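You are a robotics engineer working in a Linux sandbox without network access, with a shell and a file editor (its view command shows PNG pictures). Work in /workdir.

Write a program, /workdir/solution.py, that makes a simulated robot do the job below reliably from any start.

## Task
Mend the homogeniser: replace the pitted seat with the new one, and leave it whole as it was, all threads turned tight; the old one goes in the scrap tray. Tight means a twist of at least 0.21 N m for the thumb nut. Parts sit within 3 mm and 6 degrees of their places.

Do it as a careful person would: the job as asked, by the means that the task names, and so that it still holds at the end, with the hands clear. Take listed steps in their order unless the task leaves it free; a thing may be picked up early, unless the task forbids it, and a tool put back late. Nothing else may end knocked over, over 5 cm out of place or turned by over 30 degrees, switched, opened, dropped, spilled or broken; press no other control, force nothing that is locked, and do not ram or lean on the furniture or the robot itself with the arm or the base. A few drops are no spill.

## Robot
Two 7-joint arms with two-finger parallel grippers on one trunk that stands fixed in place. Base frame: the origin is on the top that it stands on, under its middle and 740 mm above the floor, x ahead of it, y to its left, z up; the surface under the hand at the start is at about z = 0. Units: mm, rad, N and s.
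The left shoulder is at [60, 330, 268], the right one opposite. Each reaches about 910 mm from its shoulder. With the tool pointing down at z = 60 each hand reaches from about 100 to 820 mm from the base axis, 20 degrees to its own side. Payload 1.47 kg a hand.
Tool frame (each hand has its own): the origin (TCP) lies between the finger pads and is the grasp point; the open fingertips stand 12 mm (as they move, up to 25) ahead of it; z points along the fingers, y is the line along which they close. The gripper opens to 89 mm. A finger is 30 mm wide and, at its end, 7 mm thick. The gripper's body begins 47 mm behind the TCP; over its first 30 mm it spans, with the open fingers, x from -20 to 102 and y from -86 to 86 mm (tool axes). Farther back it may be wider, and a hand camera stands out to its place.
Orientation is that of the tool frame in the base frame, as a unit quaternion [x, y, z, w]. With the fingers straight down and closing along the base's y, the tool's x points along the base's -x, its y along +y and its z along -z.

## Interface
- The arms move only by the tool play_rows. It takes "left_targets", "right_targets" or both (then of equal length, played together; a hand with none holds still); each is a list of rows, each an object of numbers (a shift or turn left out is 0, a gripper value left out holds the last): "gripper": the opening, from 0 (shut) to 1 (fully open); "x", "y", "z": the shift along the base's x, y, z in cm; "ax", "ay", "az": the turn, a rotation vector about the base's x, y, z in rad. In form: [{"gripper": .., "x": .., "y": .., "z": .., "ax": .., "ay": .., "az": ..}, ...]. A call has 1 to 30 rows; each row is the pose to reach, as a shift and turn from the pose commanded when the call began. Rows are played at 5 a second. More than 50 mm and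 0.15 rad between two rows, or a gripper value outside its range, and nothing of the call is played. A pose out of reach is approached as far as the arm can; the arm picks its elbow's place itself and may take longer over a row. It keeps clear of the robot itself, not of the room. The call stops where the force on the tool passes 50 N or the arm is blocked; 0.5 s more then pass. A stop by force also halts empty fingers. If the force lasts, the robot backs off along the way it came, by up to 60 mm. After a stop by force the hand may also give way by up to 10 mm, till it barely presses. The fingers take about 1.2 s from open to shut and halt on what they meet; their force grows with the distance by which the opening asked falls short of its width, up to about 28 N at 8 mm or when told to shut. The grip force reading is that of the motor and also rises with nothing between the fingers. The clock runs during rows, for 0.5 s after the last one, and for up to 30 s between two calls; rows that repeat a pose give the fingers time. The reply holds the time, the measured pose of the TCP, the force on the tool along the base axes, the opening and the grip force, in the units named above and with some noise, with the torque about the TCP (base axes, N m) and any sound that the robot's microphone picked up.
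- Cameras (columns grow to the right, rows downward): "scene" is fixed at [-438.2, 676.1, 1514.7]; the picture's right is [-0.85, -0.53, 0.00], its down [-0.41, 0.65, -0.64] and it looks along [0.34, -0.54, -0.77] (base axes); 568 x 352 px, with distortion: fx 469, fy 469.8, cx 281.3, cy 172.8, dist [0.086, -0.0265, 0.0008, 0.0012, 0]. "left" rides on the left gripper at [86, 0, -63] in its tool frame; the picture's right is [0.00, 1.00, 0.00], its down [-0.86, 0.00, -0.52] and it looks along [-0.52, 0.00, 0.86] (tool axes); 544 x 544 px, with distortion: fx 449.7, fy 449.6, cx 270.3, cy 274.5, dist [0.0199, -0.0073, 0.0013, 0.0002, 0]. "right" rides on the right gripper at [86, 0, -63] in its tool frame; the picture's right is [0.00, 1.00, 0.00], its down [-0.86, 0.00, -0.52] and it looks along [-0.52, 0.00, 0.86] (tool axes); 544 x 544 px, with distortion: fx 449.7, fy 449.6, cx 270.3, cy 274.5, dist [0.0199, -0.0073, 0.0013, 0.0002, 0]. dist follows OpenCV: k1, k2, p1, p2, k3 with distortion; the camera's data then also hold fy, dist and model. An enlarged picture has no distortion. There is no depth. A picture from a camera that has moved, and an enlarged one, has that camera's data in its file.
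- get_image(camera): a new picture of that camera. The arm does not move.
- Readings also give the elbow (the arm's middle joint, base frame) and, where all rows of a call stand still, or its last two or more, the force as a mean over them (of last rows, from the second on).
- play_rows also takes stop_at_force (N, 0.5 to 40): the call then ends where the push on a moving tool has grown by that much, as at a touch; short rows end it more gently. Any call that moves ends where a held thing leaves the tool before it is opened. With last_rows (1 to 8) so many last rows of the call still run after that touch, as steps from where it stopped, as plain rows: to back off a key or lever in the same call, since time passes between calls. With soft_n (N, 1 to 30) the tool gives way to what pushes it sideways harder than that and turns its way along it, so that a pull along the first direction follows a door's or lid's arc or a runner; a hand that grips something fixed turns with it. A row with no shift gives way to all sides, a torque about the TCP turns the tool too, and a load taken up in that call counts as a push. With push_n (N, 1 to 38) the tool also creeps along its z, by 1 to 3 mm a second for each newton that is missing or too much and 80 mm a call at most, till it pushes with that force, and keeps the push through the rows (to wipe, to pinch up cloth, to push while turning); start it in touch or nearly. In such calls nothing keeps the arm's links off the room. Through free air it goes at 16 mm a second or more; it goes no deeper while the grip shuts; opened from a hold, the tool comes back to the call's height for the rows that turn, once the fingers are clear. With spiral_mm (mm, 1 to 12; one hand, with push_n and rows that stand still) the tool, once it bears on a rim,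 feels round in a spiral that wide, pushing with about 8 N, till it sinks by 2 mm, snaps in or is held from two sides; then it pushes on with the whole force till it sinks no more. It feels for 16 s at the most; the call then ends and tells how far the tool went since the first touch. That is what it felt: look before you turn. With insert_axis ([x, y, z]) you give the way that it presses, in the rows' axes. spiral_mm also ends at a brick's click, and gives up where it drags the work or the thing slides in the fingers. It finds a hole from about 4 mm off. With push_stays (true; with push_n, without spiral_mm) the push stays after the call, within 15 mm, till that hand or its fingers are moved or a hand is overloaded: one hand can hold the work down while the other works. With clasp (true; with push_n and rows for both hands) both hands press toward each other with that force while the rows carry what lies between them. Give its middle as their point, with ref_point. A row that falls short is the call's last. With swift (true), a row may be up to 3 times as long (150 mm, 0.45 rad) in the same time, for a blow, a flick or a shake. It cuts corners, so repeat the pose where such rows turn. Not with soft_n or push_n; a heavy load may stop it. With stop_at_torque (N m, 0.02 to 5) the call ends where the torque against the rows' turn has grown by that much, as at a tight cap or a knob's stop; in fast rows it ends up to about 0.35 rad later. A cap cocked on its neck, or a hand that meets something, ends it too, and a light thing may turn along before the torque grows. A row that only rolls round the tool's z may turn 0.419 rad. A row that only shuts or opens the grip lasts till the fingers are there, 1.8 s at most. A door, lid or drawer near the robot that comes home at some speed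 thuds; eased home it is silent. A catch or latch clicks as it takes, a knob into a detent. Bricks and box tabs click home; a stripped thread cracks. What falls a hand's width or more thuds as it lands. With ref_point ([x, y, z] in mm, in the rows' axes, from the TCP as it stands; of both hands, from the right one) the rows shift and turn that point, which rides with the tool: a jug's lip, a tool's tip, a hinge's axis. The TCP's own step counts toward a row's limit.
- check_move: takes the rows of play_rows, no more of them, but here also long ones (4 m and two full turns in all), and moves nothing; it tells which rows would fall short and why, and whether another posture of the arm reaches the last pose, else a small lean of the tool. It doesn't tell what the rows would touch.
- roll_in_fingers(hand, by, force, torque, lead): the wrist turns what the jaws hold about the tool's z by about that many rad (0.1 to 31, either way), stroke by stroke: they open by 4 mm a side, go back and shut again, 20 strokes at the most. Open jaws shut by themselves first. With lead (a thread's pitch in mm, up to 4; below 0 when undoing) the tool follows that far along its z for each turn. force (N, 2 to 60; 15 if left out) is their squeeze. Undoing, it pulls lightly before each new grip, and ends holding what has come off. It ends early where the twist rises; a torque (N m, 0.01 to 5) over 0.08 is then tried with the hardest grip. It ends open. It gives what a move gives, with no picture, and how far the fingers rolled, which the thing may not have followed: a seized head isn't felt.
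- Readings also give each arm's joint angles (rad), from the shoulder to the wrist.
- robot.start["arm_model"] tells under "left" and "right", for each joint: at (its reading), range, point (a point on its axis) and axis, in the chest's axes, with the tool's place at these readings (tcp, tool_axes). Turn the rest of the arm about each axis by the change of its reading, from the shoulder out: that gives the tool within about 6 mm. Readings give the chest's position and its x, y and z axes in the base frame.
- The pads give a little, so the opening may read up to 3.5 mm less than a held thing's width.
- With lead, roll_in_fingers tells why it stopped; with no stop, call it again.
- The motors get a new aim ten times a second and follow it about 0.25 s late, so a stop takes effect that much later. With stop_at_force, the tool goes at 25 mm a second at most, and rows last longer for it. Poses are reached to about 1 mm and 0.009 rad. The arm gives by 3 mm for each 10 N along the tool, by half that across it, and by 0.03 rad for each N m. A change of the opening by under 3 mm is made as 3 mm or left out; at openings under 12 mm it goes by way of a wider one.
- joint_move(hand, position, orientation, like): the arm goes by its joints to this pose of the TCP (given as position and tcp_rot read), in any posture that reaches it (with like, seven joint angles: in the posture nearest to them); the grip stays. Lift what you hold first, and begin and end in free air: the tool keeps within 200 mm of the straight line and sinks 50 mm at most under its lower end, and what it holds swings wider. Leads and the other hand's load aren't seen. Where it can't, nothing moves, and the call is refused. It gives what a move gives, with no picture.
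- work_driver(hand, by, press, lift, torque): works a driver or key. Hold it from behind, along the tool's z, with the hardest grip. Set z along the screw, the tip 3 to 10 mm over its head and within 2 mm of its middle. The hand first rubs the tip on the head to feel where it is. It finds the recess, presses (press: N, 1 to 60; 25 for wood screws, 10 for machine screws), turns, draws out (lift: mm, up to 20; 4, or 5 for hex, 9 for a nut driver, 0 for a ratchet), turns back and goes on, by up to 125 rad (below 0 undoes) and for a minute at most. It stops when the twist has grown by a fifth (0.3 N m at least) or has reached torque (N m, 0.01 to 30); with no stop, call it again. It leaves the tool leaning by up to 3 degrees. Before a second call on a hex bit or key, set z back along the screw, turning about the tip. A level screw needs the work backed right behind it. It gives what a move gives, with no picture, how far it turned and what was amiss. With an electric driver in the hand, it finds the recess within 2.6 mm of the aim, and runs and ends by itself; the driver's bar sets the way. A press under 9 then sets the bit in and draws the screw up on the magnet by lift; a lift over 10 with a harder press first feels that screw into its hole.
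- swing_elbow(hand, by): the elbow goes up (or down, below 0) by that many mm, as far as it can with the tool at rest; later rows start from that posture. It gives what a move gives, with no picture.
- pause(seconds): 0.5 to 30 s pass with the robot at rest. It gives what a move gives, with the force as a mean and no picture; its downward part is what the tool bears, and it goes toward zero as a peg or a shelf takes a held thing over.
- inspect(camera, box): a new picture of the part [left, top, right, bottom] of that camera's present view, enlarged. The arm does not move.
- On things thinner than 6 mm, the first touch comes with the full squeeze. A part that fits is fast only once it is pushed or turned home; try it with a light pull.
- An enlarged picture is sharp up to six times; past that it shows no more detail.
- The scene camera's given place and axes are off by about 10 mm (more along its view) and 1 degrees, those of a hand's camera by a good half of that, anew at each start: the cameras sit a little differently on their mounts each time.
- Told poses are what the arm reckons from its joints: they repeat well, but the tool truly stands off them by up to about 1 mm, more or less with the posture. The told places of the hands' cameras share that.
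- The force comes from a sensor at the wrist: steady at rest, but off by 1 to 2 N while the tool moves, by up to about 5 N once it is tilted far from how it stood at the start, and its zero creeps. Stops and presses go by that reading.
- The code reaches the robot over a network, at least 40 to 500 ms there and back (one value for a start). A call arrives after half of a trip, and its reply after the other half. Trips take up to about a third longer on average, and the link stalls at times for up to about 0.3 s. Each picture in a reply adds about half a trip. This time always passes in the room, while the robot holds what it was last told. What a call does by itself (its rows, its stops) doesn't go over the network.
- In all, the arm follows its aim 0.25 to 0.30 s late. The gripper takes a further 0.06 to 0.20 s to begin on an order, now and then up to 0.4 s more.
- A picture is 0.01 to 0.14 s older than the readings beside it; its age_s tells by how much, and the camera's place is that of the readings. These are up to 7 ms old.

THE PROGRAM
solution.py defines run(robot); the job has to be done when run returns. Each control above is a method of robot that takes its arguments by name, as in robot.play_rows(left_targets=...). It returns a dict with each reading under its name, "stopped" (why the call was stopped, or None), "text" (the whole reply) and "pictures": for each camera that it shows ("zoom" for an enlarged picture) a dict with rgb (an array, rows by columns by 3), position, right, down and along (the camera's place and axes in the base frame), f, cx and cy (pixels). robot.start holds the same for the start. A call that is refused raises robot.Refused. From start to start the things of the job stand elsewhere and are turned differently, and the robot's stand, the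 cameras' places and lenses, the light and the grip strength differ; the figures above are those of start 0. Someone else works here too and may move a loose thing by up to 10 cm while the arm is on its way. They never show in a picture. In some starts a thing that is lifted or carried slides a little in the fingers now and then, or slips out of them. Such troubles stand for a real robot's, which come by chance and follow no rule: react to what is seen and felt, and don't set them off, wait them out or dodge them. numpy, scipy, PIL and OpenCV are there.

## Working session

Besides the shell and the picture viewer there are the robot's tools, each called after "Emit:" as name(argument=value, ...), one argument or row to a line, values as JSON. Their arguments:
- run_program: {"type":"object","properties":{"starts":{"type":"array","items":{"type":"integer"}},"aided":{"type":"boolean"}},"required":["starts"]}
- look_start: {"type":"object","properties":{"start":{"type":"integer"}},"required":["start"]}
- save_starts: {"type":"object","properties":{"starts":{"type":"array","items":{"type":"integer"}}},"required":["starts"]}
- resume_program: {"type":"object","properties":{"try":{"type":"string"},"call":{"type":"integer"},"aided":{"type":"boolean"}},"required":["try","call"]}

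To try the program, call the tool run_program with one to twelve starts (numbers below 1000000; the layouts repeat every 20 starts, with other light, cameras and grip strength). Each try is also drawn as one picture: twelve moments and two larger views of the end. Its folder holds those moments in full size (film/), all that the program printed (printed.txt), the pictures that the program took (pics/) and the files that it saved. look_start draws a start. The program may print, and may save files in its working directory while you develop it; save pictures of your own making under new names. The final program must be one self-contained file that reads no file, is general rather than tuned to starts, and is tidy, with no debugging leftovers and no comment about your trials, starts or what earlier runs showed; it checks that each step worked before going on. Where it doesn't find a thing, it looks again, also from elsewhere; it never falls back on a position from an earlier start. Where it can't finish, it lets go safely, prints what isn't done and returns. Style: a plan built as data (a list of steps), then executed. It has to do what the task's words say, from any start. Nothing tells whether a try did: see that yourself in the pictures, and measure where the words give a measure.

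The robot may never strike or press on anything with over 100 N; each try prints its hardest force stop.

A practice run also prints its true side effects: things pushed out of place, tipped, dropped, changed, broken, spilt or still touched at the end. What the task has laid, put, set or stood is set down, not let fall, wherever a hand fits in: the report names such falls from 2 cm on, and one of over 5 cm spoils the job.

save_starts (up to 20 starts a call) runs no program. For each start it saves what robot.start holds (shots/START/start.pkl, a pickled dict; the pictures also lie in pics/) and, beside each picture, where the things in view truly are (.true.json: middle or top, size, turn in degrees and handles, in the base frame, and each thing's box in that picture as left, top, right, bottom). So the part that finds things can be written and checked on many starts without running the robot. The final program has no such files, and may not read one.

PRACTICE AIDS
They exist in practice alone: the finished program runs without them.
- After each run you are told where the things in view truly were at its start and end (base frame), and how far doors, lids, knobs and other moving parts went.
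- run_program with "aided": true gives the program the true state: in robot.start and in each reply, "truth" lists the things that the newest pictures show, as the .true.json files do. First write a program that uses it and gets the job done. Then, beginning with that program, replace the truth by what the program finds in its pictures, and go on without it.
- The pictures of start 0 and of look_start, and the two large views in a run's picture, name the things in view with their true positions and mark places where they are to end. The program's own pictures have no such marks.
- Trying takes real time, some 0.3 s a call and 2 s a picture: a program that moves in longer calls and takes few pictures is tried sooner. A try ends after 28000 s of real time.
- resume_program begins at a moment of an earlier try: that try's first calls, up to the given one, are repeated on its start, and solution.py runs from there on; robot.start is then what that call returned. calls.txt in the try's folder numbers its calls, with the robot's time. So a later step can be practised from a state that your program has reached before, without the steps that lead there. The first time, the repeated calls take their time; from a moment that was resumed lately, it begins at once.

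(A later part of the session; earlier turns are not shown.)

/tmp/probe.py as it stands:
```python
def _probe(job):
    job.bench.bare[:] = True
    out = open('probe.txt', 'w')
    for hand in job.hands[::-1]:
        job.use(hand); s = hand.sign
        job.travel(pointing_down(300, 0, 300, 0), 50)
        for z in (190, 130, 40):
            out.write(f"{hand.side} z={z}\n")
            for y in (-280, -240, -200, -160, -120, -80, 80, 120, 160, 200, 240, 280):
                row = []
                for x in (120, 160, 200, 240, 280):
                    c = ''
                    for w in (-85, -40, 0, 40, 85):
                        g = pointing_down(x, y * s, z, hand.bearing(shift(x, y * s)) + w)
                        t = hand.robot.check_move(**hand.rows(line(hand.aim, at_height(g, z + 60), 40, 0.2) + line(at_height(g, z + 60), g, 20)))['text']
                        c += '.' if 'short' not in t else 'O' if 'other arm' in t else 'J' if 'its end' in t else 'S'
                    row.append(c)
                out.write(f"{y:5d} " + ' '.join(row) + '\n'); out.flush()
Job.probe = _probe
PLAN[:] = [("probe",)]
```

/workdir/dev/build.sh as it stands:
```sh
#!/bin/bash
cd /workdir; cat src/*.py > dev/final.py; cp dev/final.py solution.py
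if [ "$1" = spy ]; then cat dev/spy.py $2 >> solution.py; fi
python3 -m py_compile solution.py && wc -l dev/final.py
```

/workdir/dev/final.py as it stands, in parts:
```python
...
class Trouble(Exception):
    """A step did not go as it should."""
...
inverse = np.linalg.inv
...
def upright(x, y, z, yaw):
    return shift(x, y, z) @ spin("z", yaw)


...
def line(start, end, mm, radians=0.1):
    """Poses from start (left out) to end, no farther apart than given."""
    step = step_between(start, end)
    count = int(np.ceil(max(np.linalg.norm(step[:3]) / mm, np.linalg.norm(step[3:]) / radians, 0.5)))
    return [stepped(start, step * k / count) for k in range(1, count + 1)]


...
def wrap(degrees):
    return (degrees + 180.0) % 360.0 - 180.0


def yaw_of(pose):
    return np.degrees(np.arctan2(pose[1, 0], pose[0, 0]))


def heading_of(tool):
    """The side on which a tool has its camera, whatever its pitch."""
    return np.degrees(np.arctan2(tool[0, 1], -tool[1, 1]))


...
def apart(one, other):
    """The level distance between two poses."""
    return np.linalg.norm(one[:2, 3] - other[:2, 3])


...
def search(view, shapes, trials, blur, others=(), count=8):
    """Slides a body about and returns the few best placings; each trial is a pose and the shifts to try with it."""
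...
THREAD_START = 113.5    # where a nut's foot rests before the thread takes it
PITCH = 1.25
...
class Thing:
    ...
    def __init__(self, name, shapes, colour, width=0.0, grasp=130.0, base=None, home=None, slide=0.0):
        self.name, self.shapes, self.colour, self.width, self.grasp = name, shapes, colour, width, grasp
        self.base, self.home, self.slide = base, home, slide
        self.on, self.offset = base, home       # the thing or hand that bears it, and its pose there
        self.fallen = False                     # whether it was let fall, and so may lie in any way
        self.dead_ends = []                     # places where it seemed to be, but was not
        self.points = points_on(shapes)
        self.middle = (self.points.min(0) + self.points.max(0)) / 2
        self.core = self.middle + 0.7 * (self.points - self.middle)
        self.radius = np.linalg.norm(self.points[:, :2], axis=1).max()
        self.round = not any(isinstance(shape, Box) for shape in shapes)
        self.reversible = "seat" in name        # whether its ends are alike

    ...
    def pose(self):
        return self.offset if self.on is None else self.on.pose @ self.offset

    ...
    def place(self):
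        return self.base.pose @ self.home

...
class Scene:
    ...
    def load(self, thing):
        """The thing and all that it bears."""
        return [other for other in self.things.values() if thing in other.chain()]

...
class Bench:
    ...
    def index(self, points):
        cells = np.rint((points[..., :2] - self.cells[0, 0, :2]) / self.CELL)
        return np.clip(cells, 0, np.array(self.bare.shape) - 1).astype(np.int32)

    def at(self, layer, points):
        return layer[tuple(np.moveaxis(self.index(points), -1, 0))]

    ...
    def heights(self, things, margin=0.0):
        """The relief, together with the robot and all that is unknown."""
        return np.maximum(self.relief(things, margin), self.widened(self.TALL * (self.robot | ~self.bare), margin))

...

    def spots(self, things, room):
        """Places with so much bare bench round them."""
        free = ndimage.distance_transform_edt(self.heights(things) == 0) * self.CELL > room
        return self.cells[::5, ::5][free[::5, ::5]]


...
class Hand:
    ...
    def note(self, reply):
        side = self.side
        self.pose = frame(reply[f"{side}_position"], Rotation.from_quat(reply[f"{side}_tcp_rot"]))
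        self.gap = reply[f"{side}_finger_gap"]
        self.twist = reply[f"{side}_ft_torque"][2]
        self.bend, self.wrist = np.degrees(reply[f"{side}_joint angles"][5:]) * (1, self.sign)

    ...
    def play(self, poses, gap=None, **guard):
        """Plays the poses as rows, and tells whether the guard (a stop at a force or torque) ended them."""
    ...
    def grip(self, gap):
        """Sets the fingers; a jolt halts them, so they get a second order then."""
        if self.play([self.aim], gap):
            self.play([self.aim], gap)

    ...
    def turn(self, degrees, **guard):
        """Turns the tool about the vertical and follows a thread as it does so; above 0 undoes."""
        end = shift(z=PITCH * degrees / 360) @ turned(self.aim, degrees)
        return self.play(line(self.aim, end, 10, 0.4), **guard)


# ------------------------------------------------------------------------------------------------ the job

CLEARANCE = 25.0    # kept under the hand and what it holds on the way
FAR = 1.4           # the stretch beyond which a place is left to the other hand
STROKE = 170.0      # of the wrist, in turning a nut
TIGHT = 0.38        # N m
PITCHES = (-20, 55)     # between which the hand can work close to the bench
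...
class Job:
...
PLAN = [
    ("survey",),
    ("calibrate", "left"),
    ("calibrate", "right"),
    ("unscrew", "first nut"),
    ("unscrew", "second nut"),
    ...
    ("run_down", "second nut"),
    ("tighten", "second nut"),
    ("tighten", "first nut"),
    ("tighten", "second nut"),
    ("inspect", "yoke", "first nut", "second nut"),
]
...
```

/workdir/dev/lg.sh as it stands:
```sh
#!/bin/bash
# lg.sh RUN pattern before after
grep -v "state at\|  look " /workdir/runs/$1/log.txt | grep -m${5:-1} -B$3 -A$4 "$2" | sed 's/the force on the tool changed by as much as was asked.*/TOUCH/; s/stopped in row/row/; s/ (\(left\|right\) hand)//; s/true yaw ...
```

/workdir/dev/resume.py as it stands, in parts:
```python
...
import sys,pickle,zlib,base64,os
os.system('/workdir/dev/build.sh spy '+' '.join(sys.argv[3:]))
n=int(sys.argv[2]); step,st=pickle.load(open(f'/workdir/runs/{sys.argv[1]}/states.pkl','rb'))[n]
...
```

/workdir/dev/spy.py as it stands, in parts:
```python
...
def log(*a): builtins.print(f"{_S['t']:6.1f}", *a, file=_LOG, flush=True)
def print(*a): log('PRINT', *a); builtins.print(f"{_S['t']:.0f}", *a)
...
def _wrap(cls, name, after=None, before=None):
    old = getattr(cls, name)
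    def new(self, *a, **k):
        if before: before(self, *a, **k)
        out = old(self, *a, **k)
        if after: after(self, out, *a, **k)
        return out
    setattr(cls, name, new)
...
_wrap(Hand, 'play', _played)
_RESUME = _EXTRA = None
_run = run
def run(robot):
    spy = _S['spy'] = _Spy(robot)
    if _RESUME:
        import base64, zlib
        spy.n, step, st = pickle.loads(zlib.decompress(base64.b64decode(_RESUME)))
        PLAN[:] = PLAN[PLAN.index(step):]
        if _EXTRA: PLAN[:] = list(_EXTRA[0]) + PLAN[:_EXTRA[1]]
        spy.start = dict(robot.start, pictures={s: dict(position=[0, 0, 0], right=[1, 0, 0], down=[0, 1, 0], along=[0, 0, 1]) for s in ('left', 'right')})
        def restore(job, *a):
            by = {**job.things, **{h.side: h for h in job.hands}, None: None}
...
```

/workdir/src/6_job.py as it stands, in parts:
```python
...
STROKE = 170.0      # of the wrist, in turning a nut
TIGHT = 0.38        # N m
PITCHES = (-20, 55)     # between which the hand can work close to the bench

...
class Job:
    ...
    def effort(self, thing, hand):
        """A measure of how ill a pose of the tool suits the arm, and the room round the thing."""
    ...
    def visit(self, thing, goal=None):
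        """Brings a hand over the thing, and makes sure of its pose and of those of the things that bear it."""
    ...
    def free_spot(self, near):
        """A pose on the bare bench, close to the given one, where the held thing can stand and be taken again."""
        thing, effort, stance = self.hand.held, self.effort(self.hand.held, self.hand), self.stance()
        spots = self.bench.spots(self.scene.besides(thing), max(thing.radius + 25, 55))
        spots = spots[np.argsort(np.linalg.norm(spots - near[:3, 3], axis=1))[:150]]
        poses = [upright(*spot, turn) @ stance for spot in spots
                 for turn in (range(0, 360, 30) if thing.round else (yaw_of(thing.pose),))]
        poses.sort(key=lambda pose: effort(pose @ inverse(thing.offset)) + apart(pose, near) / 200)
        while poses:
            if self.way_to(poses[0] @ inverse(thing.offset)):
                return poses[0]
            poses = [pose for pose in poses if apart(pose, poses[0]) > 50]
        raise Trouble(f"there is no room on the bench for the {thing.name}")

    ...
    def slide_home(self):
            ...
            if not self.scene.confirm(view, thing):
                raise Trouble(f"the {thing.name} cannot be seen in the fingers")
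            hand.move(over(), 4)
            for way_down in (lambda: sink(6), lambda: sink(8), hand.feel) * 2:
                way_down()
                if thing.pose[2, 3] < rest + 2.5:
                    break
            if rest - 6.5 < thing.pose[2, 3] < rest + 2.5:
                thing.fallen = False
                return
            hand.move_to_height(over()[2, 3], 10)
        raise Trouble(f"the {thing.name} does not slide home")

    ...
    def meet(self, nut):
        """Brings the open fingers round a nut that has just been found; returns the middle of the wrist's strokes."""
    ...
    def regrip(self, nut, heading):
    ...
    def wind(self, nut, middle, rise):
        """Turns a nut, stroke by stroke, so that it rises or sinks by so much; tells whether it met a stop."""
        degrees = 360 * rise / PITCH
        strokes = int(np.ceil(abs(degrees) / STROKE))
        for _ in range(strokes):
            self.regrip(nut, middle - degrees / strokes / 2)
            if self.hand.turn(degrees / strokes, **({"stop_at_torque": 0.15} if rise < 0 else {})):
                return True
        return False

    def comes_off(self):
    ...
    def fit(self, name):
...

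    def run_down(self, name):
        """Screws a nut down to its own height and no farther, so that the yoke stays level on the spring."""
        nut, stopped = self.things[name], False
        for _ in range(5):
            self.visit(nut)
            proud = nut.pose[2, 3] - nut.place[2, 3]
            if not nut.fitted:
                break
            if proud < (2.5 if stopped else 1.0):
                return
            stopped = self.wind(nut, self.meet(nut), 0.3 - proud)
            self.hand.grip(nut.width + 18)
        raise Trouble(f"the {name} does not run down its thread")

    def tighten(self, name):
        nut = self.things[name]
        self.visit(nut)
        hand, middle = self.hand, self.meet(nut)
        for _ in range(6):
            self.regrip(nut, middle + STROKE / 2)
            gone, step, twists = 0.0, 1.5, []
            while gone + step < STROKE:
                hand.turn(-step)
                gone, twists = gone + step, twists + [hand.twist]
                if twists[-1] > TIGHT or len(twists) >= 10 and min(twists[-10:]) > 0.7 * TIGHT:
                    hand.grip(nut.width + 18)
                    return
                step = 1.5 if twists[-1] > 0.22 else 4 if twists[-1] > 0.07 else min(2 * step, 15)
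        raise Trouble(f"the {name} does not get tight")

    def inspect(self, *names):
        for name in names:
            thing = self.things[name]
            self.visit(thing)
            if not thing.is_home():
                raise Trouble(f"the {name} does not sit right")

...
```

View /tmp/z.png

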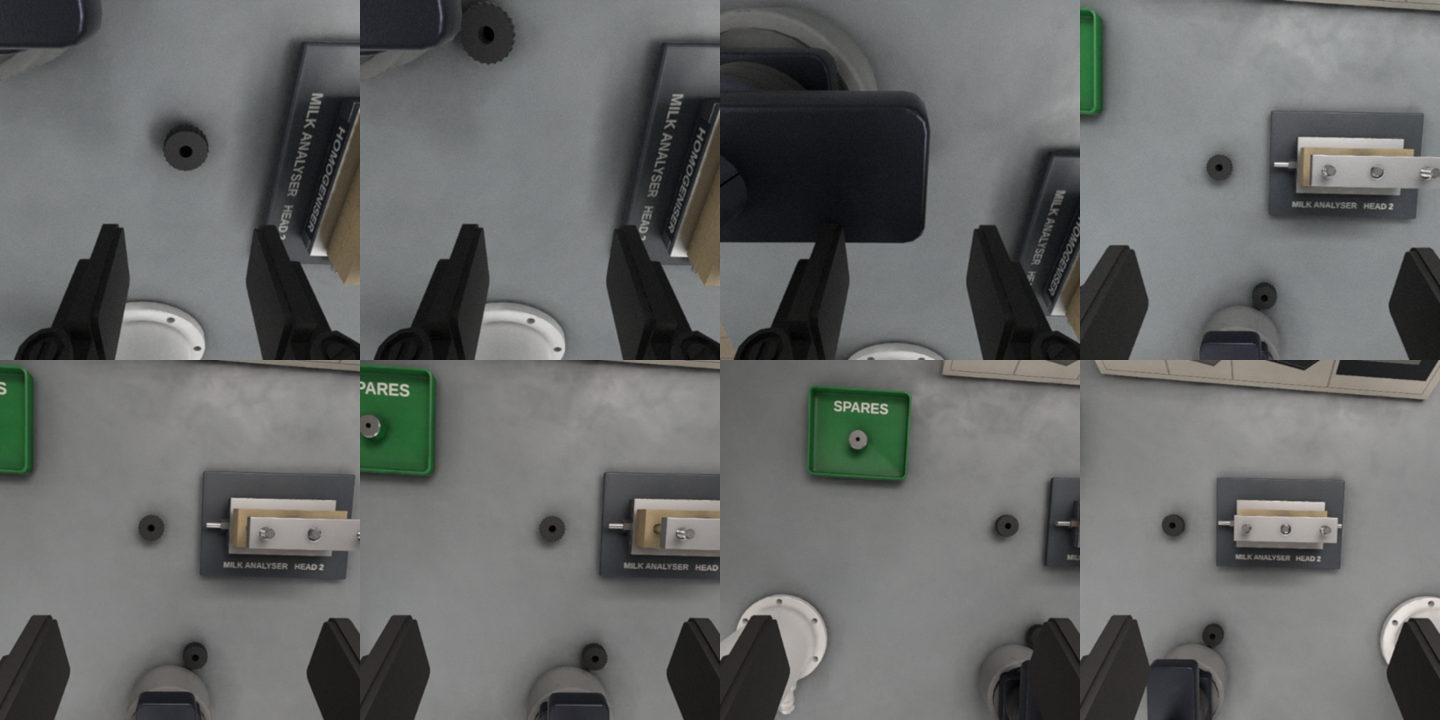

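```bash
cd /workdir; cp -r src dev/src_039; python3 - <<'E'
import sys; sys.path.insert(0,'/workdir/dev'); from ed import sub
sub('3','''        self.dead_ends = []                     # places where it seemed to be, but was not
''','''        self.dead_ends = []                     # places where it seemed to be, but was not
        self.screwed = 0.0                      # how far it has gone down a thread, by the count of its turns
''')
sub('4','''    def spots(self, things, room):
        """Places with so much bare bench round them."""
        free = ndimage.distance_transform_edt(self.heights(things) == 0) * self.CELL > room
        return self.cells[::5, ::5][free[::5, ::5]]
''','''    def room(self, things):
        """How much bare bench there is round each cell, with those things on it."""
        return ndimage.distance_transform_edt(self.heights(things) == 0) * self.CELL

    def spots(self, things, room):
        """Places with so much room round them."""
        return self.cells[::5, ::5][self.room(things)[::5, ::5] > room]
''')
sub('6','''        """A pose on the bare bench, close to the given one, where the held thing can stand and be taken again."""
''','''        """A pose on the open bench, close to the given one, where the held thing can stand and be taken again."""
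''')
sub('6','''        spots = spots[np.argsort(np.linalg.norm(spots - near[:3, 3], axis=1))[:150]]
        poses = [upright(*spot, turn) @ stance for spot in spots
                 for turn in (range(0, 360, 30) if thing.round else (yaw_of(thing.pose),))]
        poses.sort(key=lambda pose: effort(pose @ inverse(thing.offset)) + apart(pose, near) / 200)
''','''        cramped = np.maximum(0, ELBOW_ROOM - self.bench.at(self.bench.room([]), spots))
        costs = np.linalg.norm(spots - near[:3, 3], axis=1) / 200 + cramped / 80
        options = [(upright(*spots[k], turn) @ stance, costs[k]) for k in np.argsort(costs)[:150]
                   for turn in (range(0, 360, 30) if thing.round else (yaw_of(thing.pose),))]
        options.sort(key=lambda option: effort(option[0] @ inverse(thing.offset)) + option[1])
        poses = [pose for pose, _ in options]
''')
sub('6','''TIGHT = 0.38        # N m
''','''TIGHT = 0.45        # N m, well over the 0.21 that is asked
ELBOW_ROOM = 140.0  # liked between a thing that is set aside and the robot or anything unknown
''')
sub('6','''                thing.fallen = False
                return
''','''                thing.fallen, thing.screwed = False, 0.0
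                return
''')
sub('6','''        """Turns a nut, stroke by stroke, so that it rises or sinks by so much; tells whether it met a stop."""
        degrees = 360 * rise / PITCH
        strokes = int(np.ceil(abs(degrees) / STROKE))
        for _ in range(strokes):
            self.regrip(nut, middle - degrees / strokes / 2)
            if self.hand.turn(degrees / strokes, **({"stop_at_torque": 0.15} if rise < 0 else {})):
                return True
        return False
''','''        """Turns a nut, stroke by stroke, so that it rises or sinks by so much, or till it bears on something."""
        hand, degrees = self.hand, 360 * rise / PITCH
        strokes = int(np.ceil(abs(degrees) / STROKE))
        for _ in range(strokes):
            self.regrip(nut, middle - degrees / strokes / 2)
            before = heading_of(hand.pose)
            bears = hand.turn(degrees / strokes, **({"stop_at_torque": 0.15} if rise < 0 else {}))
            nut.screwed += wrap(before - heading_of(hand.pose)) * PITCH / 360
            if bears:
                return
''')
s=open('/workdir/src/6_job.py').read()
a=s.index('    def run_down(self, name):'); b=s.index('    def inspect(self, *names):')
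s=s[:a]+'''    def run_down(self, name):
        """Screws a nut down to its own height and no farther, so that the yoke stays level on the spring.
        The count of its turns is finer than the eye, which only checks that the nut has followed."""
        nut = self.things[name]
        length = THREAD_START - nut.home[2, 3]
        for _ in range(6):
            self.fit(name)
            if length - nut.screwed < 0.2:
                if nut.pose[2, 3] < nut.place[2, 3] + 2:
                    return
                nut.screwed = THREAD_START - nut.pose[2, 3]
            self.wind(nut, self.meet(nut), nut.screwed - length)
            self.hand.grip(nut.width + 18)
        raise Trouble(f"the {name} does not run down its thread")

    def tighten(self, *names):
        """Turns the nuts by turns, since they bear on each other through the yoke, till all take the full twist."""
        twists, took = [TIGHT / 2] + [TIGHT] * 15, []
        for name, twist in zip(itertools.cycle(names), twists):
            nut = self.things[name]
            self.visit(nut)
            self.meet(nut)
            took.append(self.hand.roll(60, twist) and twist == TIGHT)
            self.hand.grip(nut.width + 18)
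            if all(took[-len(names):]):
                return
        raise Trouble("the nuts do not get tight")

'''+s[b:]
open('/workdir/src/6_job.py','w').write(s)
sub('5','''        return self.play(line(self.aim, end, 10, 0.4), **guard)
''','''        return self.play(line(self.aim, end, 10, 0.4), **guard)

    def roll(self, degrees, twist):
        """Screws what is between the fingers down with the hardest grip; tells whether it came to take the twist."""
        reply = self.robot.roll_in_fingers(hand=self.side, by=np.radians(degrees), force=60, torque=twist, lead=PITCH)
        self.note(reply)
        self.aim = self.pose
        return "rose to the torque asked for" in (reply["stopped"] or "")
''')
sub('5','''        self.twist = reply[f"{side}_ft_torque"][2]
''','')
sub('7','''    ("tighten", "second nut"),
    ("tighten", "first nut"),
    ("tighten", "second nut"),
''','''    ("tighten", "second nut", "first nut"),
''')
E
grep -n "twist" src/*.py | grep -v '"""' ; grep -n "'twist'" dev/spy.py | cut -c1-120
```

```text
src/5_hand.py:176:    def roll(self, degrees, twist):
src/5_hand.py:178:        reply = self.robot.roll_in_fingers(hand=self.side, by=np.radians(degrees), force=60, torque=twist, lead=PITCH)
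src/6_job.py:447:        twists, took = [TIGHT / 2] + [TIGHT] * 15, []
src/6_job.py:448:        for name, twist in zip(itertools.cycle(names), twists):
src/6_job.py:452:            took.append(self.hand.roll(60, twist) and twist == TIGHT)
59:        hands={h.side: {k: getattr(h, k) for k in ('aim', 'camera', 'white', 'pose', 'gap', 'wrist', 'twist', 'bend',
```

```bash
cd /workdir; python3 - <<'E'
import sys; sys.path.insert(0,'/workdir/dev'); from ed import sub
sub('6','''        """Turns a nut, stroke by stroke, so that it rises or sinks by so much, or till it bears on something."""
''','''        """Turns a nut, stroke by stroke, so that it rises or sinks by so much; tells whether it met a stop."""
''')
sub('6','''            bears = hand.turn(degrees / strokes, **({"stop_at_torque": 0.15} if rise < 0 else {}))
            nut.screwed += wrap(before - heading_of(hand.pose)) * PITCH / 360
            if bears:
                return
''','''            stopped = hand.turn(degrees / strokes, **({"stop_at_torque": 0.15} if rise < 0 else {}))
            nut.screwed += wrap(before - heading_of(hand.pose)) * PITCH / 360
            if stopped:
                return True
        return False
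''')
sub('6','''        nut = self.things[name]
        length = THREAD_START''','''        nut, stops = self.things[name], 0
        length = THREAD_START''')
sub('6','''            if length - nut.screwed < 0.2:
''','''            if length - nut.screwed < 0.2 or stops > 1:
''')
sub('6','''            self.wind(nut, self.meet(nut), nut.screwed - length)
''','''            stops += self.wind(nut, self.meet(nut), nut.screwed - length)
''')
p='/workdir/dev/spy.py'; s=open(p).read()
s=s.replace("_RESUME = _EXTRA = None\n","""_RESUME = _EXTRA = None
_TURNS = {}
def _noted(hand, out, reply):
    hand.twist = reply[f'{hand.side}_ft_torque'][2]
    if _S['job'] and _S.get('step', '').startswith(('run_down', 'tighten', 'inspect')):
        for n in ('first nut', 'second nut'):
            nut = _S['job'].things[n]; L = [t for t in _S['truth'].get('thumb nut', []) if np.linalg.norm((nut.centre - t['centre'])[:2]) < 8]
            if L: tot, last = _TURNS.get(n, (0, L[0]['yaw'])); _TURNS[n] = (tot + wrap(last - L[0]['yaw']), L[0]['yaw'])
_wrap(Hand, 'note', _noted)
if hasattr(Job, 'tighten'): _wrap(Job, 'tighten', lambda job, *a: _TURNS and print('turns', [round(v[0]) for v in _TURNS.values()]), lambda job, *a: _TURNS and print('before', [round(v[0]) for v in _TURNS.values()]))
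""")
open(p,'w').write(s)
E
cat > /tmp/x.py <<'E'
PLAN.append(('probe',)); Job.probe = lambda job: [job.to(n, -16, 2, 9) for n in ('second nut',)]
E
cat dev/probe.py /tmp/x.py > /tmp/extra.py; dev/build.sh spy /tmp/extra.py
```

```text
1490 dev/final.py
```

Emit:
run_program(
  starts=[6,60,61,62,63,64,65,67,68,69],
  aided=true,
)

```text
start 6: the program ran to its end; ended at 1154 s after 613 calls; force stops 0; side effects: none; picture: runs/040_start6/film.png
truly, at the start (base frame, mm): homogeniser block middle [223.0, -121.0, 61.0], turned -91.0 degrees; new seat middle [331.0, 217.0, 13.0], turned -93.0 degrees; valve guide middle [223.0, -121.0, 44.0], turned -91.0 degrees; valve plunger middle [223.0, -121.0, 77.0], turned -91.0 degrees; yoke middle [223.0, -121.0, 100.0], turned -91.0 degrees; thumb nut middle [224.0, -81.0, 114.0], turned -91.0 degrees; thumb nut middle [222.0, -161.0, 114.0], turned -91.0 degrees; scrap top [272.0, -617.0, 4.0], turned -109.0 degrees; leaflet middle [496.0, -107.0, 133.0], turned -94.0 degrees; scrap tray middle [272.0, -617.0, 9.0], turned -109.0 degrees
truly, at the end (base frame, mm): homogeniser block middle [223.0, -121.0, 61.0], turned -91.0 degrees; new seat middle [222.0, -121.0, 33.0], turned -149.0 degrees; valve guide middle [223.0, -121.0, 44.0], turned -91.0 degrees; valve plunger middle [223.0, -120.0, 77.0], turned -91.0 degrees; valve spring middle [223.0, -120.0, 82.0], turned -91.0 degrees; yoke middle [223.0, -121.0, 100.0], turned -91.0 degrees; thumb nut middle [224.0, -81.0, 114.0], turned 167.0 degrees; thumb nut middle [222.0, -161.0, 114.0], turned -108.0 degrees; pitted seat middle [274.0, -619.0, 13.0], turned 131.0 degrees; scrap top [272.0, -618.0, 4.0], turned -109.0 degrees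; scrap tray middle [272.0, -618.0, 9.0], turned -109.0 degrees; wipes pack middle [585.0, -620.0, 38.0], turned -90.0 degrees
1110 turns [48, 38]
1145 s 0:34 0:32 0:28 -1:28 -1:24 -1:19 -1:19 -1:14 -1:6 -1:1 -1:19 -2:35 -2:47 -4:52 -5:33 -7:35 -9:24 -11:12 -13:16 -15:43 yoke 0
1154 The homogeniser is mended.

start 60: the program ran to its end; ended at 1364 s after 595 calls; force stops 0; side effects: none; picture: runs/040_start60/film.png
truly, at the start (base frame, mm): homogeniser block middle [173.0, -30.0, 61.0], turned -128.0 degrees; valve guide middle [173.0, -30.0, 44.0], turned -128.0 degrees; valve plunger middle [173.0, -30.0, 77.0], turned -128.0 degrees; valve spring middle [173.0, -30.0, 82.0], turned -129.0 degrees; yoke middle [173.0, -30.0, 100.0], turned -128.0 degrees; thumb nut middle [198.0, 1.0, 114.0], turned -128.0 degrees; thumb nut middle [148.0, -62.0, 114.0], turned -128.0 degrees; scrap top [295.0, -658.0, 4.0], turned -81.0 degrees; leaflet middle [481.0, -296.0, 133.0], turned -94.0 degrees; scrap tray middle [295.0, -658.0, 9.0], turned -81.0 degrees; wipes pack middle [585.0, -670.0, 38.0], turned -90.0 degrees
truly, at the end (base frame, mm): homogeniser block middle [172.0, -31.0, 61.0], turned -128.0 degrees; new seat middle [172.0, -30.0, 33.0], turned 172.0 degrees; valve guide middle [173.0, -31.0, 44.0], turned -128.0 degrees; valve plunger middle [173.0, -30.0, 77.0], turned -128.0 degrees; valve spring middle [173.0, -30.0, 82.0], turned -128.0 degrees; yoke middle [173.0, -31.0, 100.0], turned -128.0 degrees; thumb nut middle [197.0, 0.0, 114.0], turned -167.0 degrees; thumb nut middle [147.0, -62.0, 114.0], turned 136.0 degrees; pitted seat middle [296.0, -660.0, 13.0], turned 129.0 degrees; scrap top [295.0,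 -658.0, 4.0], turned -81.0 degrees; scrap tray middle [295.0, -658.0, 9.0], turned -81.0 degrees; wipes pack middle [585.0, -670.0, 38.0], turned -90.0 degrees
799 fit yoke: the yoke slipped out of the fingers
1303 turns [24, 51]
1354 s 0:20 0:17 0:14 -1:14 -1:11 -1:6 -1:-8 -1:24 -2:24 -3:41 -5:30 -7:41 -8:34 -10:4 -12:22 -14:32 -16:34 yoke 180
1364 The homogeniser is mended.

start 61: the program ran to its end; ended at 1254 s after 599 calls; force stops 0; side effects: none; picture: runs/040_start61/film.png
truly, at the start (base frame, mm): homogeniser block middle [298.0, -115.0, 61.0], turned -74.0 degrees; new seat middle [348.0, 299.0, 13.0], turned -88.0 degrees; valve guide middle [298.0, -115.0, 44.0], turned -74.0 degrees; valve plunger middle [298.0, -115.0, 77.0], turned -74.0 degrees; valve spring middle [298.0, -115.0, 82.0], turned -74.0 degrees; yoke middle [298.0, -115.0, 100.0], turned -73.0 degrees; thumb nut middle [287.0, -77.0, 114.0], turned -74.0 degrees; thumb nut middle [309.0, -153.0, 114.0], turned -74.0 degrees; scrap top [330.0, -428.0, 4.0], turned -103.0 degrees; leaflet middle [521.0, -71.0, 133.0], turned -83.0 degrees; scrap tray middle [330.0, -428.0, 9.0], turned -103.0 degrees; wipes pack middle [635.0, -520.0, 38.0], turned -90.0 degrees
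truly, at the end (base frame, mm): homogeniser block middle [298.0, -115.0, 61.0], turned -74.0 degrees; new seat middle [298.0, -115.0, 33.0], turned -164.0 degrees; valve guide middle [298.0, -116.0, 44.0], turned -74.0 degrees; valve plunger middle [298.0, -115.0, 77.0], turned -74.0 degrees; valve spring middle [298.0, -115.0, 82.0], turned -74.0 degrees; yoke middle [297.0, -116.0, 100.0], turned -74.0 degrees; thumb nut middle [287.0, -77.0, 114.0], turned 129.0 degrees; thumb nut middle [309.0, -154.0, 114.0], turned 78.0 degrees; pitted seat middle [331.0, -429.0, 13.0], turned 166.0 degrees; scrap top [330.0, -428.0, 4.0], turned -103.0 degrees; scrap tray middle [330.0, -428.0, 9.0], turned -103.0 degrees
576 scrap pitted seat: the pitted seat slipped out of the fingers
1212 turns [31, 39]
1246 s 0:42 -2:36 -4:32 -6:40 -8:32 -10:39 -12:37 -14:35 -16:14 yoke 0
1254 The homogeniser is mended.

start 62: the program ran to its end; ended at 1044 s after 588 calls; force stops 0; side effects: none; picture: runs/040_start62/film.png
truly, at the start (base frame, mm): homogeniser block middle [289.0, -150.0, 61.0], turned -115.0 degrees; valve guide middle [289.0, -150.0, 44.0], turned -115.0 degrees; valve plunger middle [289.0, -150.0, 77.0], turned -115.0 degrees; valve spring middle [289.0, -150.0, 82.0], turned -115.0 degrees; yoke middle [289.0, -150.0, 100.0], turned -115.0 degrees; thumb nut middle [306.0, -114.0, 114.0], turned -115.0 degrees; thumb nut middle [272.0, -186.0, 114.0], turned -115.0 degrees; scrap top [328.0, -466.0, 4.0], turned -99.0 degrees; leaflet middle [505.0, -133.0, 133.0], turned -89.0 degrees; scrap tray middle [328.0, -466.0, 9.0], turned -99.0 degrees; wipes pack middle [585.0, -570.0, 38.0], turned -90.0 degrees
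truly, at the end (base frame, mm): homogeniser block middle [289.0, -150.0, 61.0], turned -115.0 degrees; new seat middle [289.0, -150.0, 33.0], turned 155.0 degrees; valve guide middle [289.0, -149.0, 44.0], turned -116.0 degrees; valve plunger middle [289.0, -149.0, 77.0], turned -115.0 degrees; valve spring middle [289.0, -149.0, 82.0], turned -116.0 degrees; yoke middle [289.0, -150.0, 100.0], turned -115.0 degrees; thumb nut middle [306.0, -114.0, 114.0], turned -125.0 degrees; thumb nut middle [272.0, -186.0, 114.0], turned -70.0 degrees; pitted seat middle [329.0, -468.0, 13.0], turned 141.0 degrees; scrap top [328.0, -466.0, 4.0], turned -99.0 degrees; scrap tray middle [328.0, -466.0, 9.0], turned -99.0 degrees; wipes pack middle [585.0, -570.0, 38.0], turned -90.0 degrees
998 turns [37, 40]
1036 s 0:39 -1:35 -1:36 -1:32 -1:33 -2:31 -2:26 -2:25 -2:24 -2:22 -3:12 -3:14 -3:13 -3:-16 -3:33 -4:41 -6:29 -7:33 -9:38 -11:38 -13:26 -15:38 yoke 0
1044 The homogeniser is mended.

start 63: the program ran to its end; ended at 1195 s after 601 calls; force stops 0; side effects: none; picture: runs/040_start63/film.png
truly, at the start (base frame, mm): homogeniser block middle [334.0, -244.0, 61.0], turned -123.0 degrees; new seat middle [349.0, 235.0, 13.0], turned -88.0 degrees; valve guide middle [334.0, -244.0, 44.0], turned -123.0 degrees; valve plunger middle [334.0, -244.0, 77.0], turned -123.0 degrees; valve spring middle [334.0, -244.0, 82.0], turned -123.0 degrees; yoke middle [334.0, -244.0, 100.0], turned -123.0 degrees; thumb nut middle [356.0, -211.0, 114.0], turned -123.0 degrees; thumb nut middle [312.0, -277.0, 114.0], turned -123.0 degrees; scrap top [372.0, -533.0, 4.0], turned -64.0 degrees; scrap tray middle [372.0, -533.0, 9.0], turned -64.0 degrees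; wipes pack middle [635.0, -620.0, 38.0], turned -90.0 degrees; leaflet middle [583.0, -127.0, 133.0], turned -98.0 degrees
truly, at the end (base frame, mm): homogeniser block middle [334.0, -244.0, 61.0], turned -123.0 degrees; valve guide middle [334.0, -244.0, 44.0], turned -123.0 degrees; valve plunger middle [334.0, -244.0, 77.0], turned -123.0 degrees; valve spring middle [334.0, -244.0, 82.0], turned -123.0 degrees; yoke middle [334.0, -244.0, 100.0], turned -123.0 degrees; thumb nut middle [356.0, -211.0, 114.0], turned 166.0 degrees; thumb nut middle [312.0, -277.0, 114.0], turned 84.0 degrees; pitted seat middle [373.0, -534.0, 13.0], turned 147.0 degrees; scrap top [372.0, -533.0, 4.0], turned -64.0 degrees; scrap tray middle [372.0, -533.0, 9.0], turned -64.0 degrees
747 fit first nut: the fingers missed the first nut
1145 turns [46, 39]
1188 s 0:28 0:35 -1:28 -1:28 -1:27 -1:23 -2:22 -2:17 -2:9 -2:11 -2:5 -2:3 -2:34 -2:43 -4:42 -6:42 -8:41 -10:15 -11:42 -13:9 -15:18 yoke 0
1195 The homogeniser is mended.

start 64: the program ran to its end; ended at 1185 s after 572 calls; force stops 0; side effects: none; picture: runs/040_start64/film.png
truly, at the start (base frame, mm): homogeniser block middle [326.0, -195.0, 61.0], turned -59.0 degrees; new seat middle [348.0, 379.0, 13.0], turned -90.0 degrees; valve guide middle [326.0, -195.0, 44.0], turned -59.0 degrees; valve plunger middle [326.0, -195.0, 77.0], turned -59.0 degrees; valve spring middle [326.0, -195.0, 82.0], turned -59.0 degrees; yoke middle [326.0, -195.0, 100.0], turned -59.0 degrees; thumb nut middle [305.0, -161.0, 114.0], turned -59.0 degrees; thumb nut middle [347.0, -230.0, 114.0], turned -59.0 degrees; scrap top [376.0, -442.0, 4.0], turned -55.0 degrees; leaflet middle [552.0,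 26.0, 133.0], turned -86.0 degrees; scrap tray middle [376.0, -442.0, 9.0], turned -55.0 degrees
truly, at the end (base frame, mm): homogeniser block middle [326.0, -196.0, 61.0], turned -59.0 degrees; new seat middle [326.0, -195.0, 33.0], turned -148.0 degrees; valve guide middle [326.0, -195.0, 44.0], turned -58.0 degrees; valve plunger middle [326.0, -195.0, 77.0], turned -58.0 degrees; valve spring middle [326.0, -195.0, 82.0], turned -58.0 degrees; yoke middle [326.0, -196.0, 100.0], turned -59.0 degrees; thumb nut middle [305.0, -161.0, 114.0], turned -100.0 degrees; thumb nut middle [347.0, -230.0, 114.0], turned -66.0 degrees; pitted seat middle [378.0, -444.0, 13.0], turned -25.0 degrees; scrap top [376.0, -442.0, 4.0], turned -55.0 degrees; scrap tray middle [376.0, -442.0, 9.0], turned -55.0 degrees
1133 turns [42, 34]
1177 s -1:16 -3:28 -5:31 -7:1 -9:39 -11:22 -13:34 -15:5 yoke 0
1184 The homogeniser is mended.

start 65: the program ran to its end; ended at 3043 s after 786 calls; force stops 0; side effects: none; picture: runs/040_start65/film.png
truly, at the start (base frame, mm): homogeniser block middle [184.0, 57.0, 61.0], turned -148.0 degrees; new seat middle [387.0, 200.0, 13.0], turned -108.0 degrees; valve guide middle [184.0, 57.0, 44.0], turned -148.0 degrees; valve plunger middle [184.0, 57.0, 77.0], turned -148.0 degrees; yoke middle [184.0, 57.0, 100.0], turned -147.0 degrees; thumb nut middle [218.0, 79.0, 114.0], turned -148.0 degrees; thumb nut middle [150.0, 36.0, 114.0], turned -148.0 degrees; scrap top [334.0, -519.0, 4.0], turned -59.0 degrees; spares tray middle [394.0, 198.0, 9.0], turned -108.0 degrees; leaflet middle [589.0, -225.0, 133.0], turned -87.0 degrees; glove pack middle [635.0, 320.0, 38.0], turned -90.0 degrees
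truly, at the end (base frame, mm): homogeniser block middle [184.0, 57.0, 61.0], turned -148.0 degrees; valve guide middle [185.0, 57.0, 44.0], turned -148.0 degrees; valve plunger middle [185.0, 57.0, 77.0], turned -148.0 degrees; valve spring middle [185.0, 57.0, 82.0], turned -148.0 degrees; yoke middle [319.0, -146.0, 13.0], turned -153.0 degrees; thumb nut middle [221.0, -58.0, 9.0], turned 2.0 degrees; thumb nut middle [301.0, -18.0, 9.0], turned -156.0 degrees; pitted seat middle [335.0, -520.0, 13.0], turned 161.0 degrees; scrap top [334.0, -519.0, 4.0], turned -59.0 degrees; scrap tray middle [334.0, -519.0, 9.0], turned -59.0 degrees
580 scrap pitted seat: the pitted seat slipped out of the fingers
809 fit yoke: the yoke slipped out of the fingers
981 fit yoke: the yoke is nowhere to be seen
1549 fit yoke: the yoke is nowhere to be seen
1900 fit yoke: the yoke is nowhere to be seen
2269 fit yoke: the yoke is nowhere to be seen
2477 fit yoke: the yoke is nowhere to be seen
2847 fit yoke: the yoke is nowhere to be seen
3025 fit yoke: the yoke is nowhere to be seen
3043 Not done: fit yoke; fit second nut; fit first nut; run_down first nut; run_down second nut; tighten second nut first nut; inspect yoke first nut second nut; probe

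start 67: the program ran to its end; ended at 1199 s after 596 calls; force stops 0; side effects: none; picture: runs/040_start67/film.png
truly, at the start (base frame, mm): homogeniser block middle [336.0, -179.0, 61.0], turned -136.0 degrees; new seat middle [373.0, 222.0, 13.0], turned -91.0 degrees; valve guide middle [336.0, -179.0, 44.0], turned -136.0 degrees; valve plunger middle [337.0, -179.0, 77.0], turned -136.0 degrees; valve spring middle [337.0, -179.0, 82.0], turned -136.0 degrees; yoke middle [337.0, -179.0, 100.0], turned -136.0 degrees; thumb nut middle [365.0, -151.0, 114.0], turned -136.0 degrees; thumb nut middle [308.0, -207.0, 114.0], turned -136.0 degrees; scrap top [347.0, -598.0, 4.0], turned -123.0 degrees; leaflet middle [598.0, -262.0, 133.0], turned -89.0 degrees; scrap tray middle [347.0, -598.0, 9.0], turned -123.0 degrees; wipes pack middle [635.0, -670.0, 38.0], turned -90.0 degrees
truly, at the end (base frame, mm): homogeniser block middle [336.0, -179.0, 61.0], turned -136.0 degrees; new seat middle [336.0, -179.0, 33.0], turned 164.0 degrees; valve guide middle [337.0, -179.0, 44.0], turned -136.0 degrees; valve plunger middle [337.0, -179.0, 77.0], turned -133.0 degrees; valve spring middle [337.0, -180.0, 82.0], turned -133.0 degrees; yoke middle [337.0, -179.0, 100.0], turned -136.0 degrees; thumb nut middle [365.0, -151.0, 114.0], turned -56.0 degrees; thumb nut middle [307.0, -207.0, 114.0], turned 10.0 degrees; pitted seat middle [348.0, -601.0, 13.0], turned 147.0 degrees; scrap top [347.0, -598.0, 4.0], turned -123.0 degrees; scrap tray middle [347.0, -598.0, 9.0], turned -123.0 degrees
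488 take off guide: the guide slipped out of the fingers
1147 turns [32, 43]
1191 s 0:34 0:37 0:35 -1:29 -1:28 -1:15 -2:26 -2:21 -2:20 -2:17 -2:15 -2:-0 -2:31 -3:41 -5:35 -7:26 -9:41 -11:35 -12:27 -14:35 -16:19 yoke 0
1199 The homogeniser is mended.

start 68: the program ran to its end; ended at 1126 s after 569 calls; force stops 0; side effects: none; picture: runs/040_start68/film.png
truly, at the start (base frame, mm): homogeniser block middle [325.0, 252.0, 61.0], turned -95.0 degrees; new seat middle [372.0, 560.0, 13.0], turned -92.0 degrees; valve guide middle [325.0, 252.0, 44.0], turned -95.0 degrees; valve plunger middle [325.0, 252.0, 77.0], turned -95.0 degrees; valve spring middle [325.0, 252.0, 82.0], turned -95.0 degrees; yoke middle [325.0, 252.0, 100.0], turned -95.0 degrees; thumb nut middle [328.0, 291.0, 114.0], turned -95.0 degrees; thumb nut middle [321.0, 212.0, 114.0], turned -95.0 degrees; leaflet middle [555.0, 217.0, 133.0], turned -87.0 degrees; spares tray middle [380.0, 559.0, 9.0], turned -92.0 degrees; glove pack middle [635.0, 620.0, 38.0], turned -90.0 degrees
truly, at the end (base frame, mm): homogeniser block middle [324.0, 252.0, 61.0], turned -95.0 degrees; valve guide middle [325.0, 251.0, 44.0], turned -95.0 degrees; valve plunger middle [325.0, 251.0, 77.0], turned -94.0 degrees; valve spring middle [325.0, 251.0, 82.0], turned -94.0 degrees; yoke middle [324.0, 252.0, 100.0], turned -95.0 degrees; thumb nut middle [328.0, 292.0, 114.0], turned -6.0 degrees; thumb nut middle [321.0, 212.0, 114.0], turned 52.0 degrees; spares tray middle [380.0, 559.0, 9.0], turned -92.0 degrees; folded blue t-shirt middle [149.0, -712.0, 29.0], turned -89.0 degrees; folded blue t-shirt middle [156.0, -709.0, 9.0], turned -91.0 degrees
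1085 turns [34, 40]
1119 s -1:43 -3:40 -4:31 -6:35 -8:36 -10:35 -12:34 -13:32 -15:32 yoke 0
1126 The homogeniser is mended.

start 69: the program ran to its end; ended at 1211 s after 592 calls; force stops 0; side effects: none; picture: runs/040_start69/film.png
truly, at the start (base frame, mm): homogeniser block middle [256.0, -240.0, 61.0], turned -93.0 degrees; new seat middle [312.0, 273.0, 13.0], turned -90.0 degrees; valve guide middle [256.0, -240.0, 44.0], turned -93.0 degrees; valve plunger middle [256.0, -240.0, 77.0], turned -93.0 degrees; yoke middle [256.0, -240.0, 100.0], turned -92.0 degrees; thumb nut middle [258.0, -200.0, 114.0], turned -93.0 degrees; thumb nut middle [254.0, -280.0, 114.0], turned -93.0 degrees; leaflet middle [503.0, -150.0, 133.0], turned -110.0 degrees; scrap tray middle [283.0, -561.0, 9.0], turned -106.0 degrees; wipes pack middle [585.0, -620.0, 38.0], turned -90.0 degrees
truly, at the end (base frame, mm): homogeniser block middle [256.0, -240.0, 61.0], turned -93.0 degrees; new seat middle [256.0, -240.0, 33.0], turned 177.0 degrees; valve guide middle [257.0, -240.0, 44.0], turned -93.0 degrees; valve plunger middle [257.0, -240.0, 77.0], turned -92.0 degrees; valve spring middle [257.0, -240.0, 82.0], turned -93.0 degrees; yoke middle [256.0, -239.0, 100.0], turned -94.0 degrees; thumb nut middle [258.0, -200.0, 114.0], turned 164.0 degrees; thumb nut middle [254.0, -280.0, 114.0], turned 128.0 degrees; pitted seat middle [285.0, -564.0, 13.0], turned 134.0 degrees; scrap top [284.0, -562.0, 4.0], turned -106.0 degrees; scrap tray middle [284.0, -562.0, 9.0], turned -106.0 degrees; wipes pack middle [585.0, -620.0, 38.0], turned -90.0 degrees
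1156 turns [37, 46]
1204 s 0:28 -1:-0 -1:26 -1:21 -1:13 -1:14 -1:10 -1:3 -1:6 -1:31 -2:51 -3:56 -5:53 -7:27 -8:32 -10:49 -12:50 -14:45 -16:41 yoke 0
1211 The homogeniser is mended.
```

```bash
cd /workdir; python3 - <<'E'
import glob,re,pickle,numpy as np,collections
N={'block': 'homogeniser block', 'guide': 'valve guide', 'plunger': 'valve plunger', 'spring': 'valve spring', 'first nut': 'thumb nut', 'second nut': 'thumb nut'}
out=collections.defaultdict(list)
for f in sorted(glob.glob('runs/0[1234]*/log.txt')):
    L=open(f).read().split('\n'); ev=[(i,l) for i,l in enumerate(L) if 'slipped out' in l]
    if not ev: continue
    try: S=pickle.load(open(f[:-3]+'pkl','rb'))
    except Exception: continue
    for i,l in ev:
        t=float(l.split()[0]); name=re.search(r'the ([a-z ]+) slipped',l)[1]
        z=None
        for p in L[i-1::-1]:
            m=re.search(r'play\d+ \[([-\d.]+),([-\d.]+),([-\d.]+)\]',p)
            if m: z=float(m[3]); break
        sh=[s for s in S if s['t']>t][:3]
        if not sh or not sh[-1]['truth']: continue
        T=sh[-1]['truth'].get(N.get(name,name),[])
        if not T: continue
        tt=max(T,key=lambda a:a['tilt'])
        out[name if 'nut' not in name else 'nut'].append(f"{f[5:8]}_{f.split('start')[1].split('/')[0]}:z{z:.0f}:t{tt['tilt']}@{tt['centre'][2]:.0f}")
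for k,v in out.items(): print(k,' '.join(v))
E
W=170 dev/lg.sh 040_start65 "yoke slipped" 6 12;  W=170 dev/lg.sh 040_start60 "yoke slipped" 4 0
```

```text
 797.9 #348 r play1 [300.5,-119.2,130.3] h33 F[-0.8,0.7,-0.5] Tz0.0 g45.0 J[3,-26,39,154,22,49,-9] 
 799.7 #349 r play4 [300.7,-118.6,45.9] h33 F[-0.8,0.9,-0.4] Tz0.0 g45.0 J[-4,-8,47,159,13,27,-1] 
 802.4 #350 r play8 [300.2,-118.9,26.9] h33 F[-1.1,0.7,-0.4] Tz0.0 g45.0 J[-6,-2,49,160,5,22,5] 
 804.2 #351 r play1 [300.2,-119.0,26.8] h33 F[-0.8,0.5,0.2] Tz-0.01 g26.0 J[-6,-2,49,160,5,22,5] 
 806.6 #352 r play7 [300.0,-117.9,56.6] h33 F[-1.2,0.9,-3.1] Tz-0.01 g26.0 J[-2,-11,46,159,16,30,-3] 
 808.8 #354 r play16 [270.8,-74.8,69.0] h33 F[-0.8,0.7,-0.7] Tz-0.01 g0.0 J[0,-13,54,156,19,34,3] row 4: the held thing left the tool; the commanded pose is now the 
 808.8 PRINT fit yoke: the yoke slipped out of the fingers
 808.8 STEP free_hand cpu 102
 810.7 #355 r play1 [270.8,-74.6,68.9] h33 F[-0.9,0.5,-0.6] Tz-0.01 g40.0 J[0,-13,54,156,20,34,3] 
 813.9 #356 r play11 [270.8,-74.5,189.8] h33 F[-0.9,0.5,-1.4] Tz-0.01 g40.0 J[7,-32,40,146,23,62,-2] 
 813.9 STEP fit yoke cpu 102
 816.1 #358 r play3 [270.0,-75.0,130.3] h33 F[-0.8,1.1,-0.5] Tz-0.01 g44.0 J[5,-26,46,152,24,50,-1] 
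 816.1 see yoke 0.21 (315.4,-143.7,-0.0 y13.8 t0.0) err [-3.6 2.3 -7. ] ty -153.0 tilt 90 
 816.1 see yoke 0.00 
 816.1 see yoke 0.27 (94.5,-26.0,19.5 y-35.9 t22.9) err [-226.4 121.4 12.1] ty -153.0 tilt 90 
 816.1 see yoke 0.00 
 845.9 #361 r play13 [230.7,-75.2,260.1] h-0 F[-0.4,0.5,-0.4] Tz-0.01 g88.7 J[10,-68,47,152,30,67,33] 
 845.9 see yoke 0.20 (326.9,-129.9,-0.0 y2.3 t0.0) err [ 7.9 16.1 -7. ] ty -153.0 tilt 90 
 845.9 see yoke 0.00 
 791.9 #334 r play8 [400.9,40.5,25.9] h51 F[0.6,0.2,0.1] Tz0.01 g43.6 J[34,25,14,121,-10,35,4] 
 793.8 #335 r play1 [400.7,40.6,26.0] h51 F[1.0,0.7,-0.1] Tz0.01 g26.0 J[34,25,14,121,-10,35,4] 
 796.3 #336 r play7 [399.9,40.9,56.3] h51 F[0.7,0.3,-2.4] Tz0.0 g26.0 J[33,22,15,121,-9,39,3] 
 798.9 #338 r play17 [338.9,21.5,68.1] h51 F[0.5,0.2,-0.1] Tz0.01 g0.0 J[34,12,18,133,-6,36,5] row 5: the held thing left the tool; the commanded pose is now the 
 798.9 PRINT fit yoke: the yoke slipped out of the fingersTraceback (most recent call last):
  File "<stdin>", line 20, in <module>
TypeError: unsupported format string passed to NoneType.__format__
```

```bash
cd /workdir; cat > dev/slips.py <<'E'
import glob,re,pickle,numpy as np,collections
N={'block': 'homogeniser block', 'guide': 'valve guide', 'plunger': 'valve plunger', 'spring': 'valve spring', 'first nut': 'thumb nut', 'second nut': 'thumb nut'}
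out=collections.defaultdict(list)
for f in sorted(glob.glob('runs/0[1-9]*/log.txt')):
    L=open(f).read().split('\n'); ev=[(i,l) for i,l in enumerate(L) if 'slipped out' in l]
    if not ev: continue
    try: S=pickle.load(open(f[:-3]+'pkl','rb'))
    except Exception: continue
    for i,l in ev:
        t=float(l.split()[0]); name=re.search(r'the ([a-z ]+) slipped',l)[1]
        z=0
        for p in L[i-1::-1]:
            m=re.search(r'play\d+ \[([-\d.]+), ?([-\d.]+), ?([-\d.]+)\]',p)
            if m: z=float(m[3]); break
        sh=[s for s in S if s['t']>t][:2]
        if not sh or not sh[-1]['truth']: continue
        T=sh[-1]['truth'].get(N.get(name,name),[])
        if not T: continue
        tt=max(T,key=lambda a:a['tilt'])
        out[name if 'nut' not in name else 'nut'].append(f"{f[6:8]}_{f.split('start')[1].split('/')[0]}:z{z:.0f}:t{tt['tilt']}@{tt['centre'][2]:.0f}")
for k,v in out.items(): print(k,' '.join(v))
E
python3 dev/slips.py
```

```text
nut 13_17:z52:t0@9 25_25:z173:t0@9 25_26:z118:t180@9 25_26:z54:t0@9 27_29:z42:t0@114 30_51:z54:t0@9 30_52:z70:t90@14 36_2:z53:t0@9 39_2:z42:t0@9
pitted seat 19_20:z121:t35@38 25_20:z218:t90@12 38_2:z102:t25@37 40_61:z88:t0@33 40_65:z90:t0@33
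yoke 25_26:z153:t8@14 29_41:z48:t0@134 29_50:z54:t0@134 30_70:z57:t0@134 40_60:z68:t180@6 40_65:z69:t90@13
guide 25_34:z71:t0@142 30_51:z93:t0@45 30_59:z100:t0@44 30_59:z111:t0@45 30_70:z159:t0@45 37_7:z98:t0@14 40_67:z151:t0@41
new seat 29_47:z62:t0@35 29_48:z74:t0@136 37_7:z57:t0@9
```

```bash
cd /workdir; grep -n "reversible" src/*.py | cut -c1-140; grep -n -A9 "^def pointing_down\|^def heading_of\|^def yaw_of\|^def tilt_of" src/1_geometry.py | grep -v "^--\|^[0-9]*-$" | head -32; cat dev/resume.py; grep "state at" runs/040_start65/log.txt | sed -n 13,18p
```

```text
src/3_things.py:28:        self.reversible = "seat" in name        # whether its ends are alike
src/3_things.py:79:            angles = {"standing": [0], "lying": [90] if self.reversible else [41, 90, 180],
src/3_things.py:80:                      "perched": [0, 20, 40, 65, 90] + ([] if self.reversible else [135, 180])}
26:def pointing_down(x, y, z, yaw, pitch=0.0):
27-    """A pose of the tool with its camera on the side that the yaw names; a pitch raises that side."""
28-    return upright(x, y, z, yaw) @ spin("x", 180) @ spin("y", pitch)
31-def at_height(pose, z):
32-    return shift(z=z - pose[2, 3]) @ pose
35-def turned(pose, degrees):
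69:def yaw_of(pose):
70-    return np.degrees(np.arctan2(pose[1, 0], pose[0, 0]))
73:def heading_of(tool):
74-    """The side on which a tool has its camera, whatever its pitch."""
75-    return np.degrees(np.arctan2(tool[0, 1], -tool[1, 1]))
78:def tilt_of(pose):
79-    return np.degrees(np.arccos(np.clip(pose[2, 2], -1, 1)))
82-def apart(one, other):
83-    """The level distance between two poses."""
84-    return np.linalg.norm(one[:2, 3] - other[:2, 3])
87-def unit(vectors):
# resume.py RUN CALL : builds solution.py that goes on from that state
import sys,pickle,zlib,base64,os
os.system('/workdir/dev/build.sh spy '+' '.join(sys.argv[3:]))
n=int(sys.argv[2]); step,st=pickle.load(open(f'/workdir/runs/{sys.argv[1]}/states.pkl','rb'))[n]
open('/workdir/solution.py','a').write(f"\n_RESUME = {base64.b64encode(zlib.compress(pickle.dumps((n,step,st))))!r}\n"); print(step)
 771.7    state at call 337
 776.5    state at call 340
 813.9    state at call 356
 996.6    state at call 398
1564.1    state at call 494
1915.2    state at call 554
```

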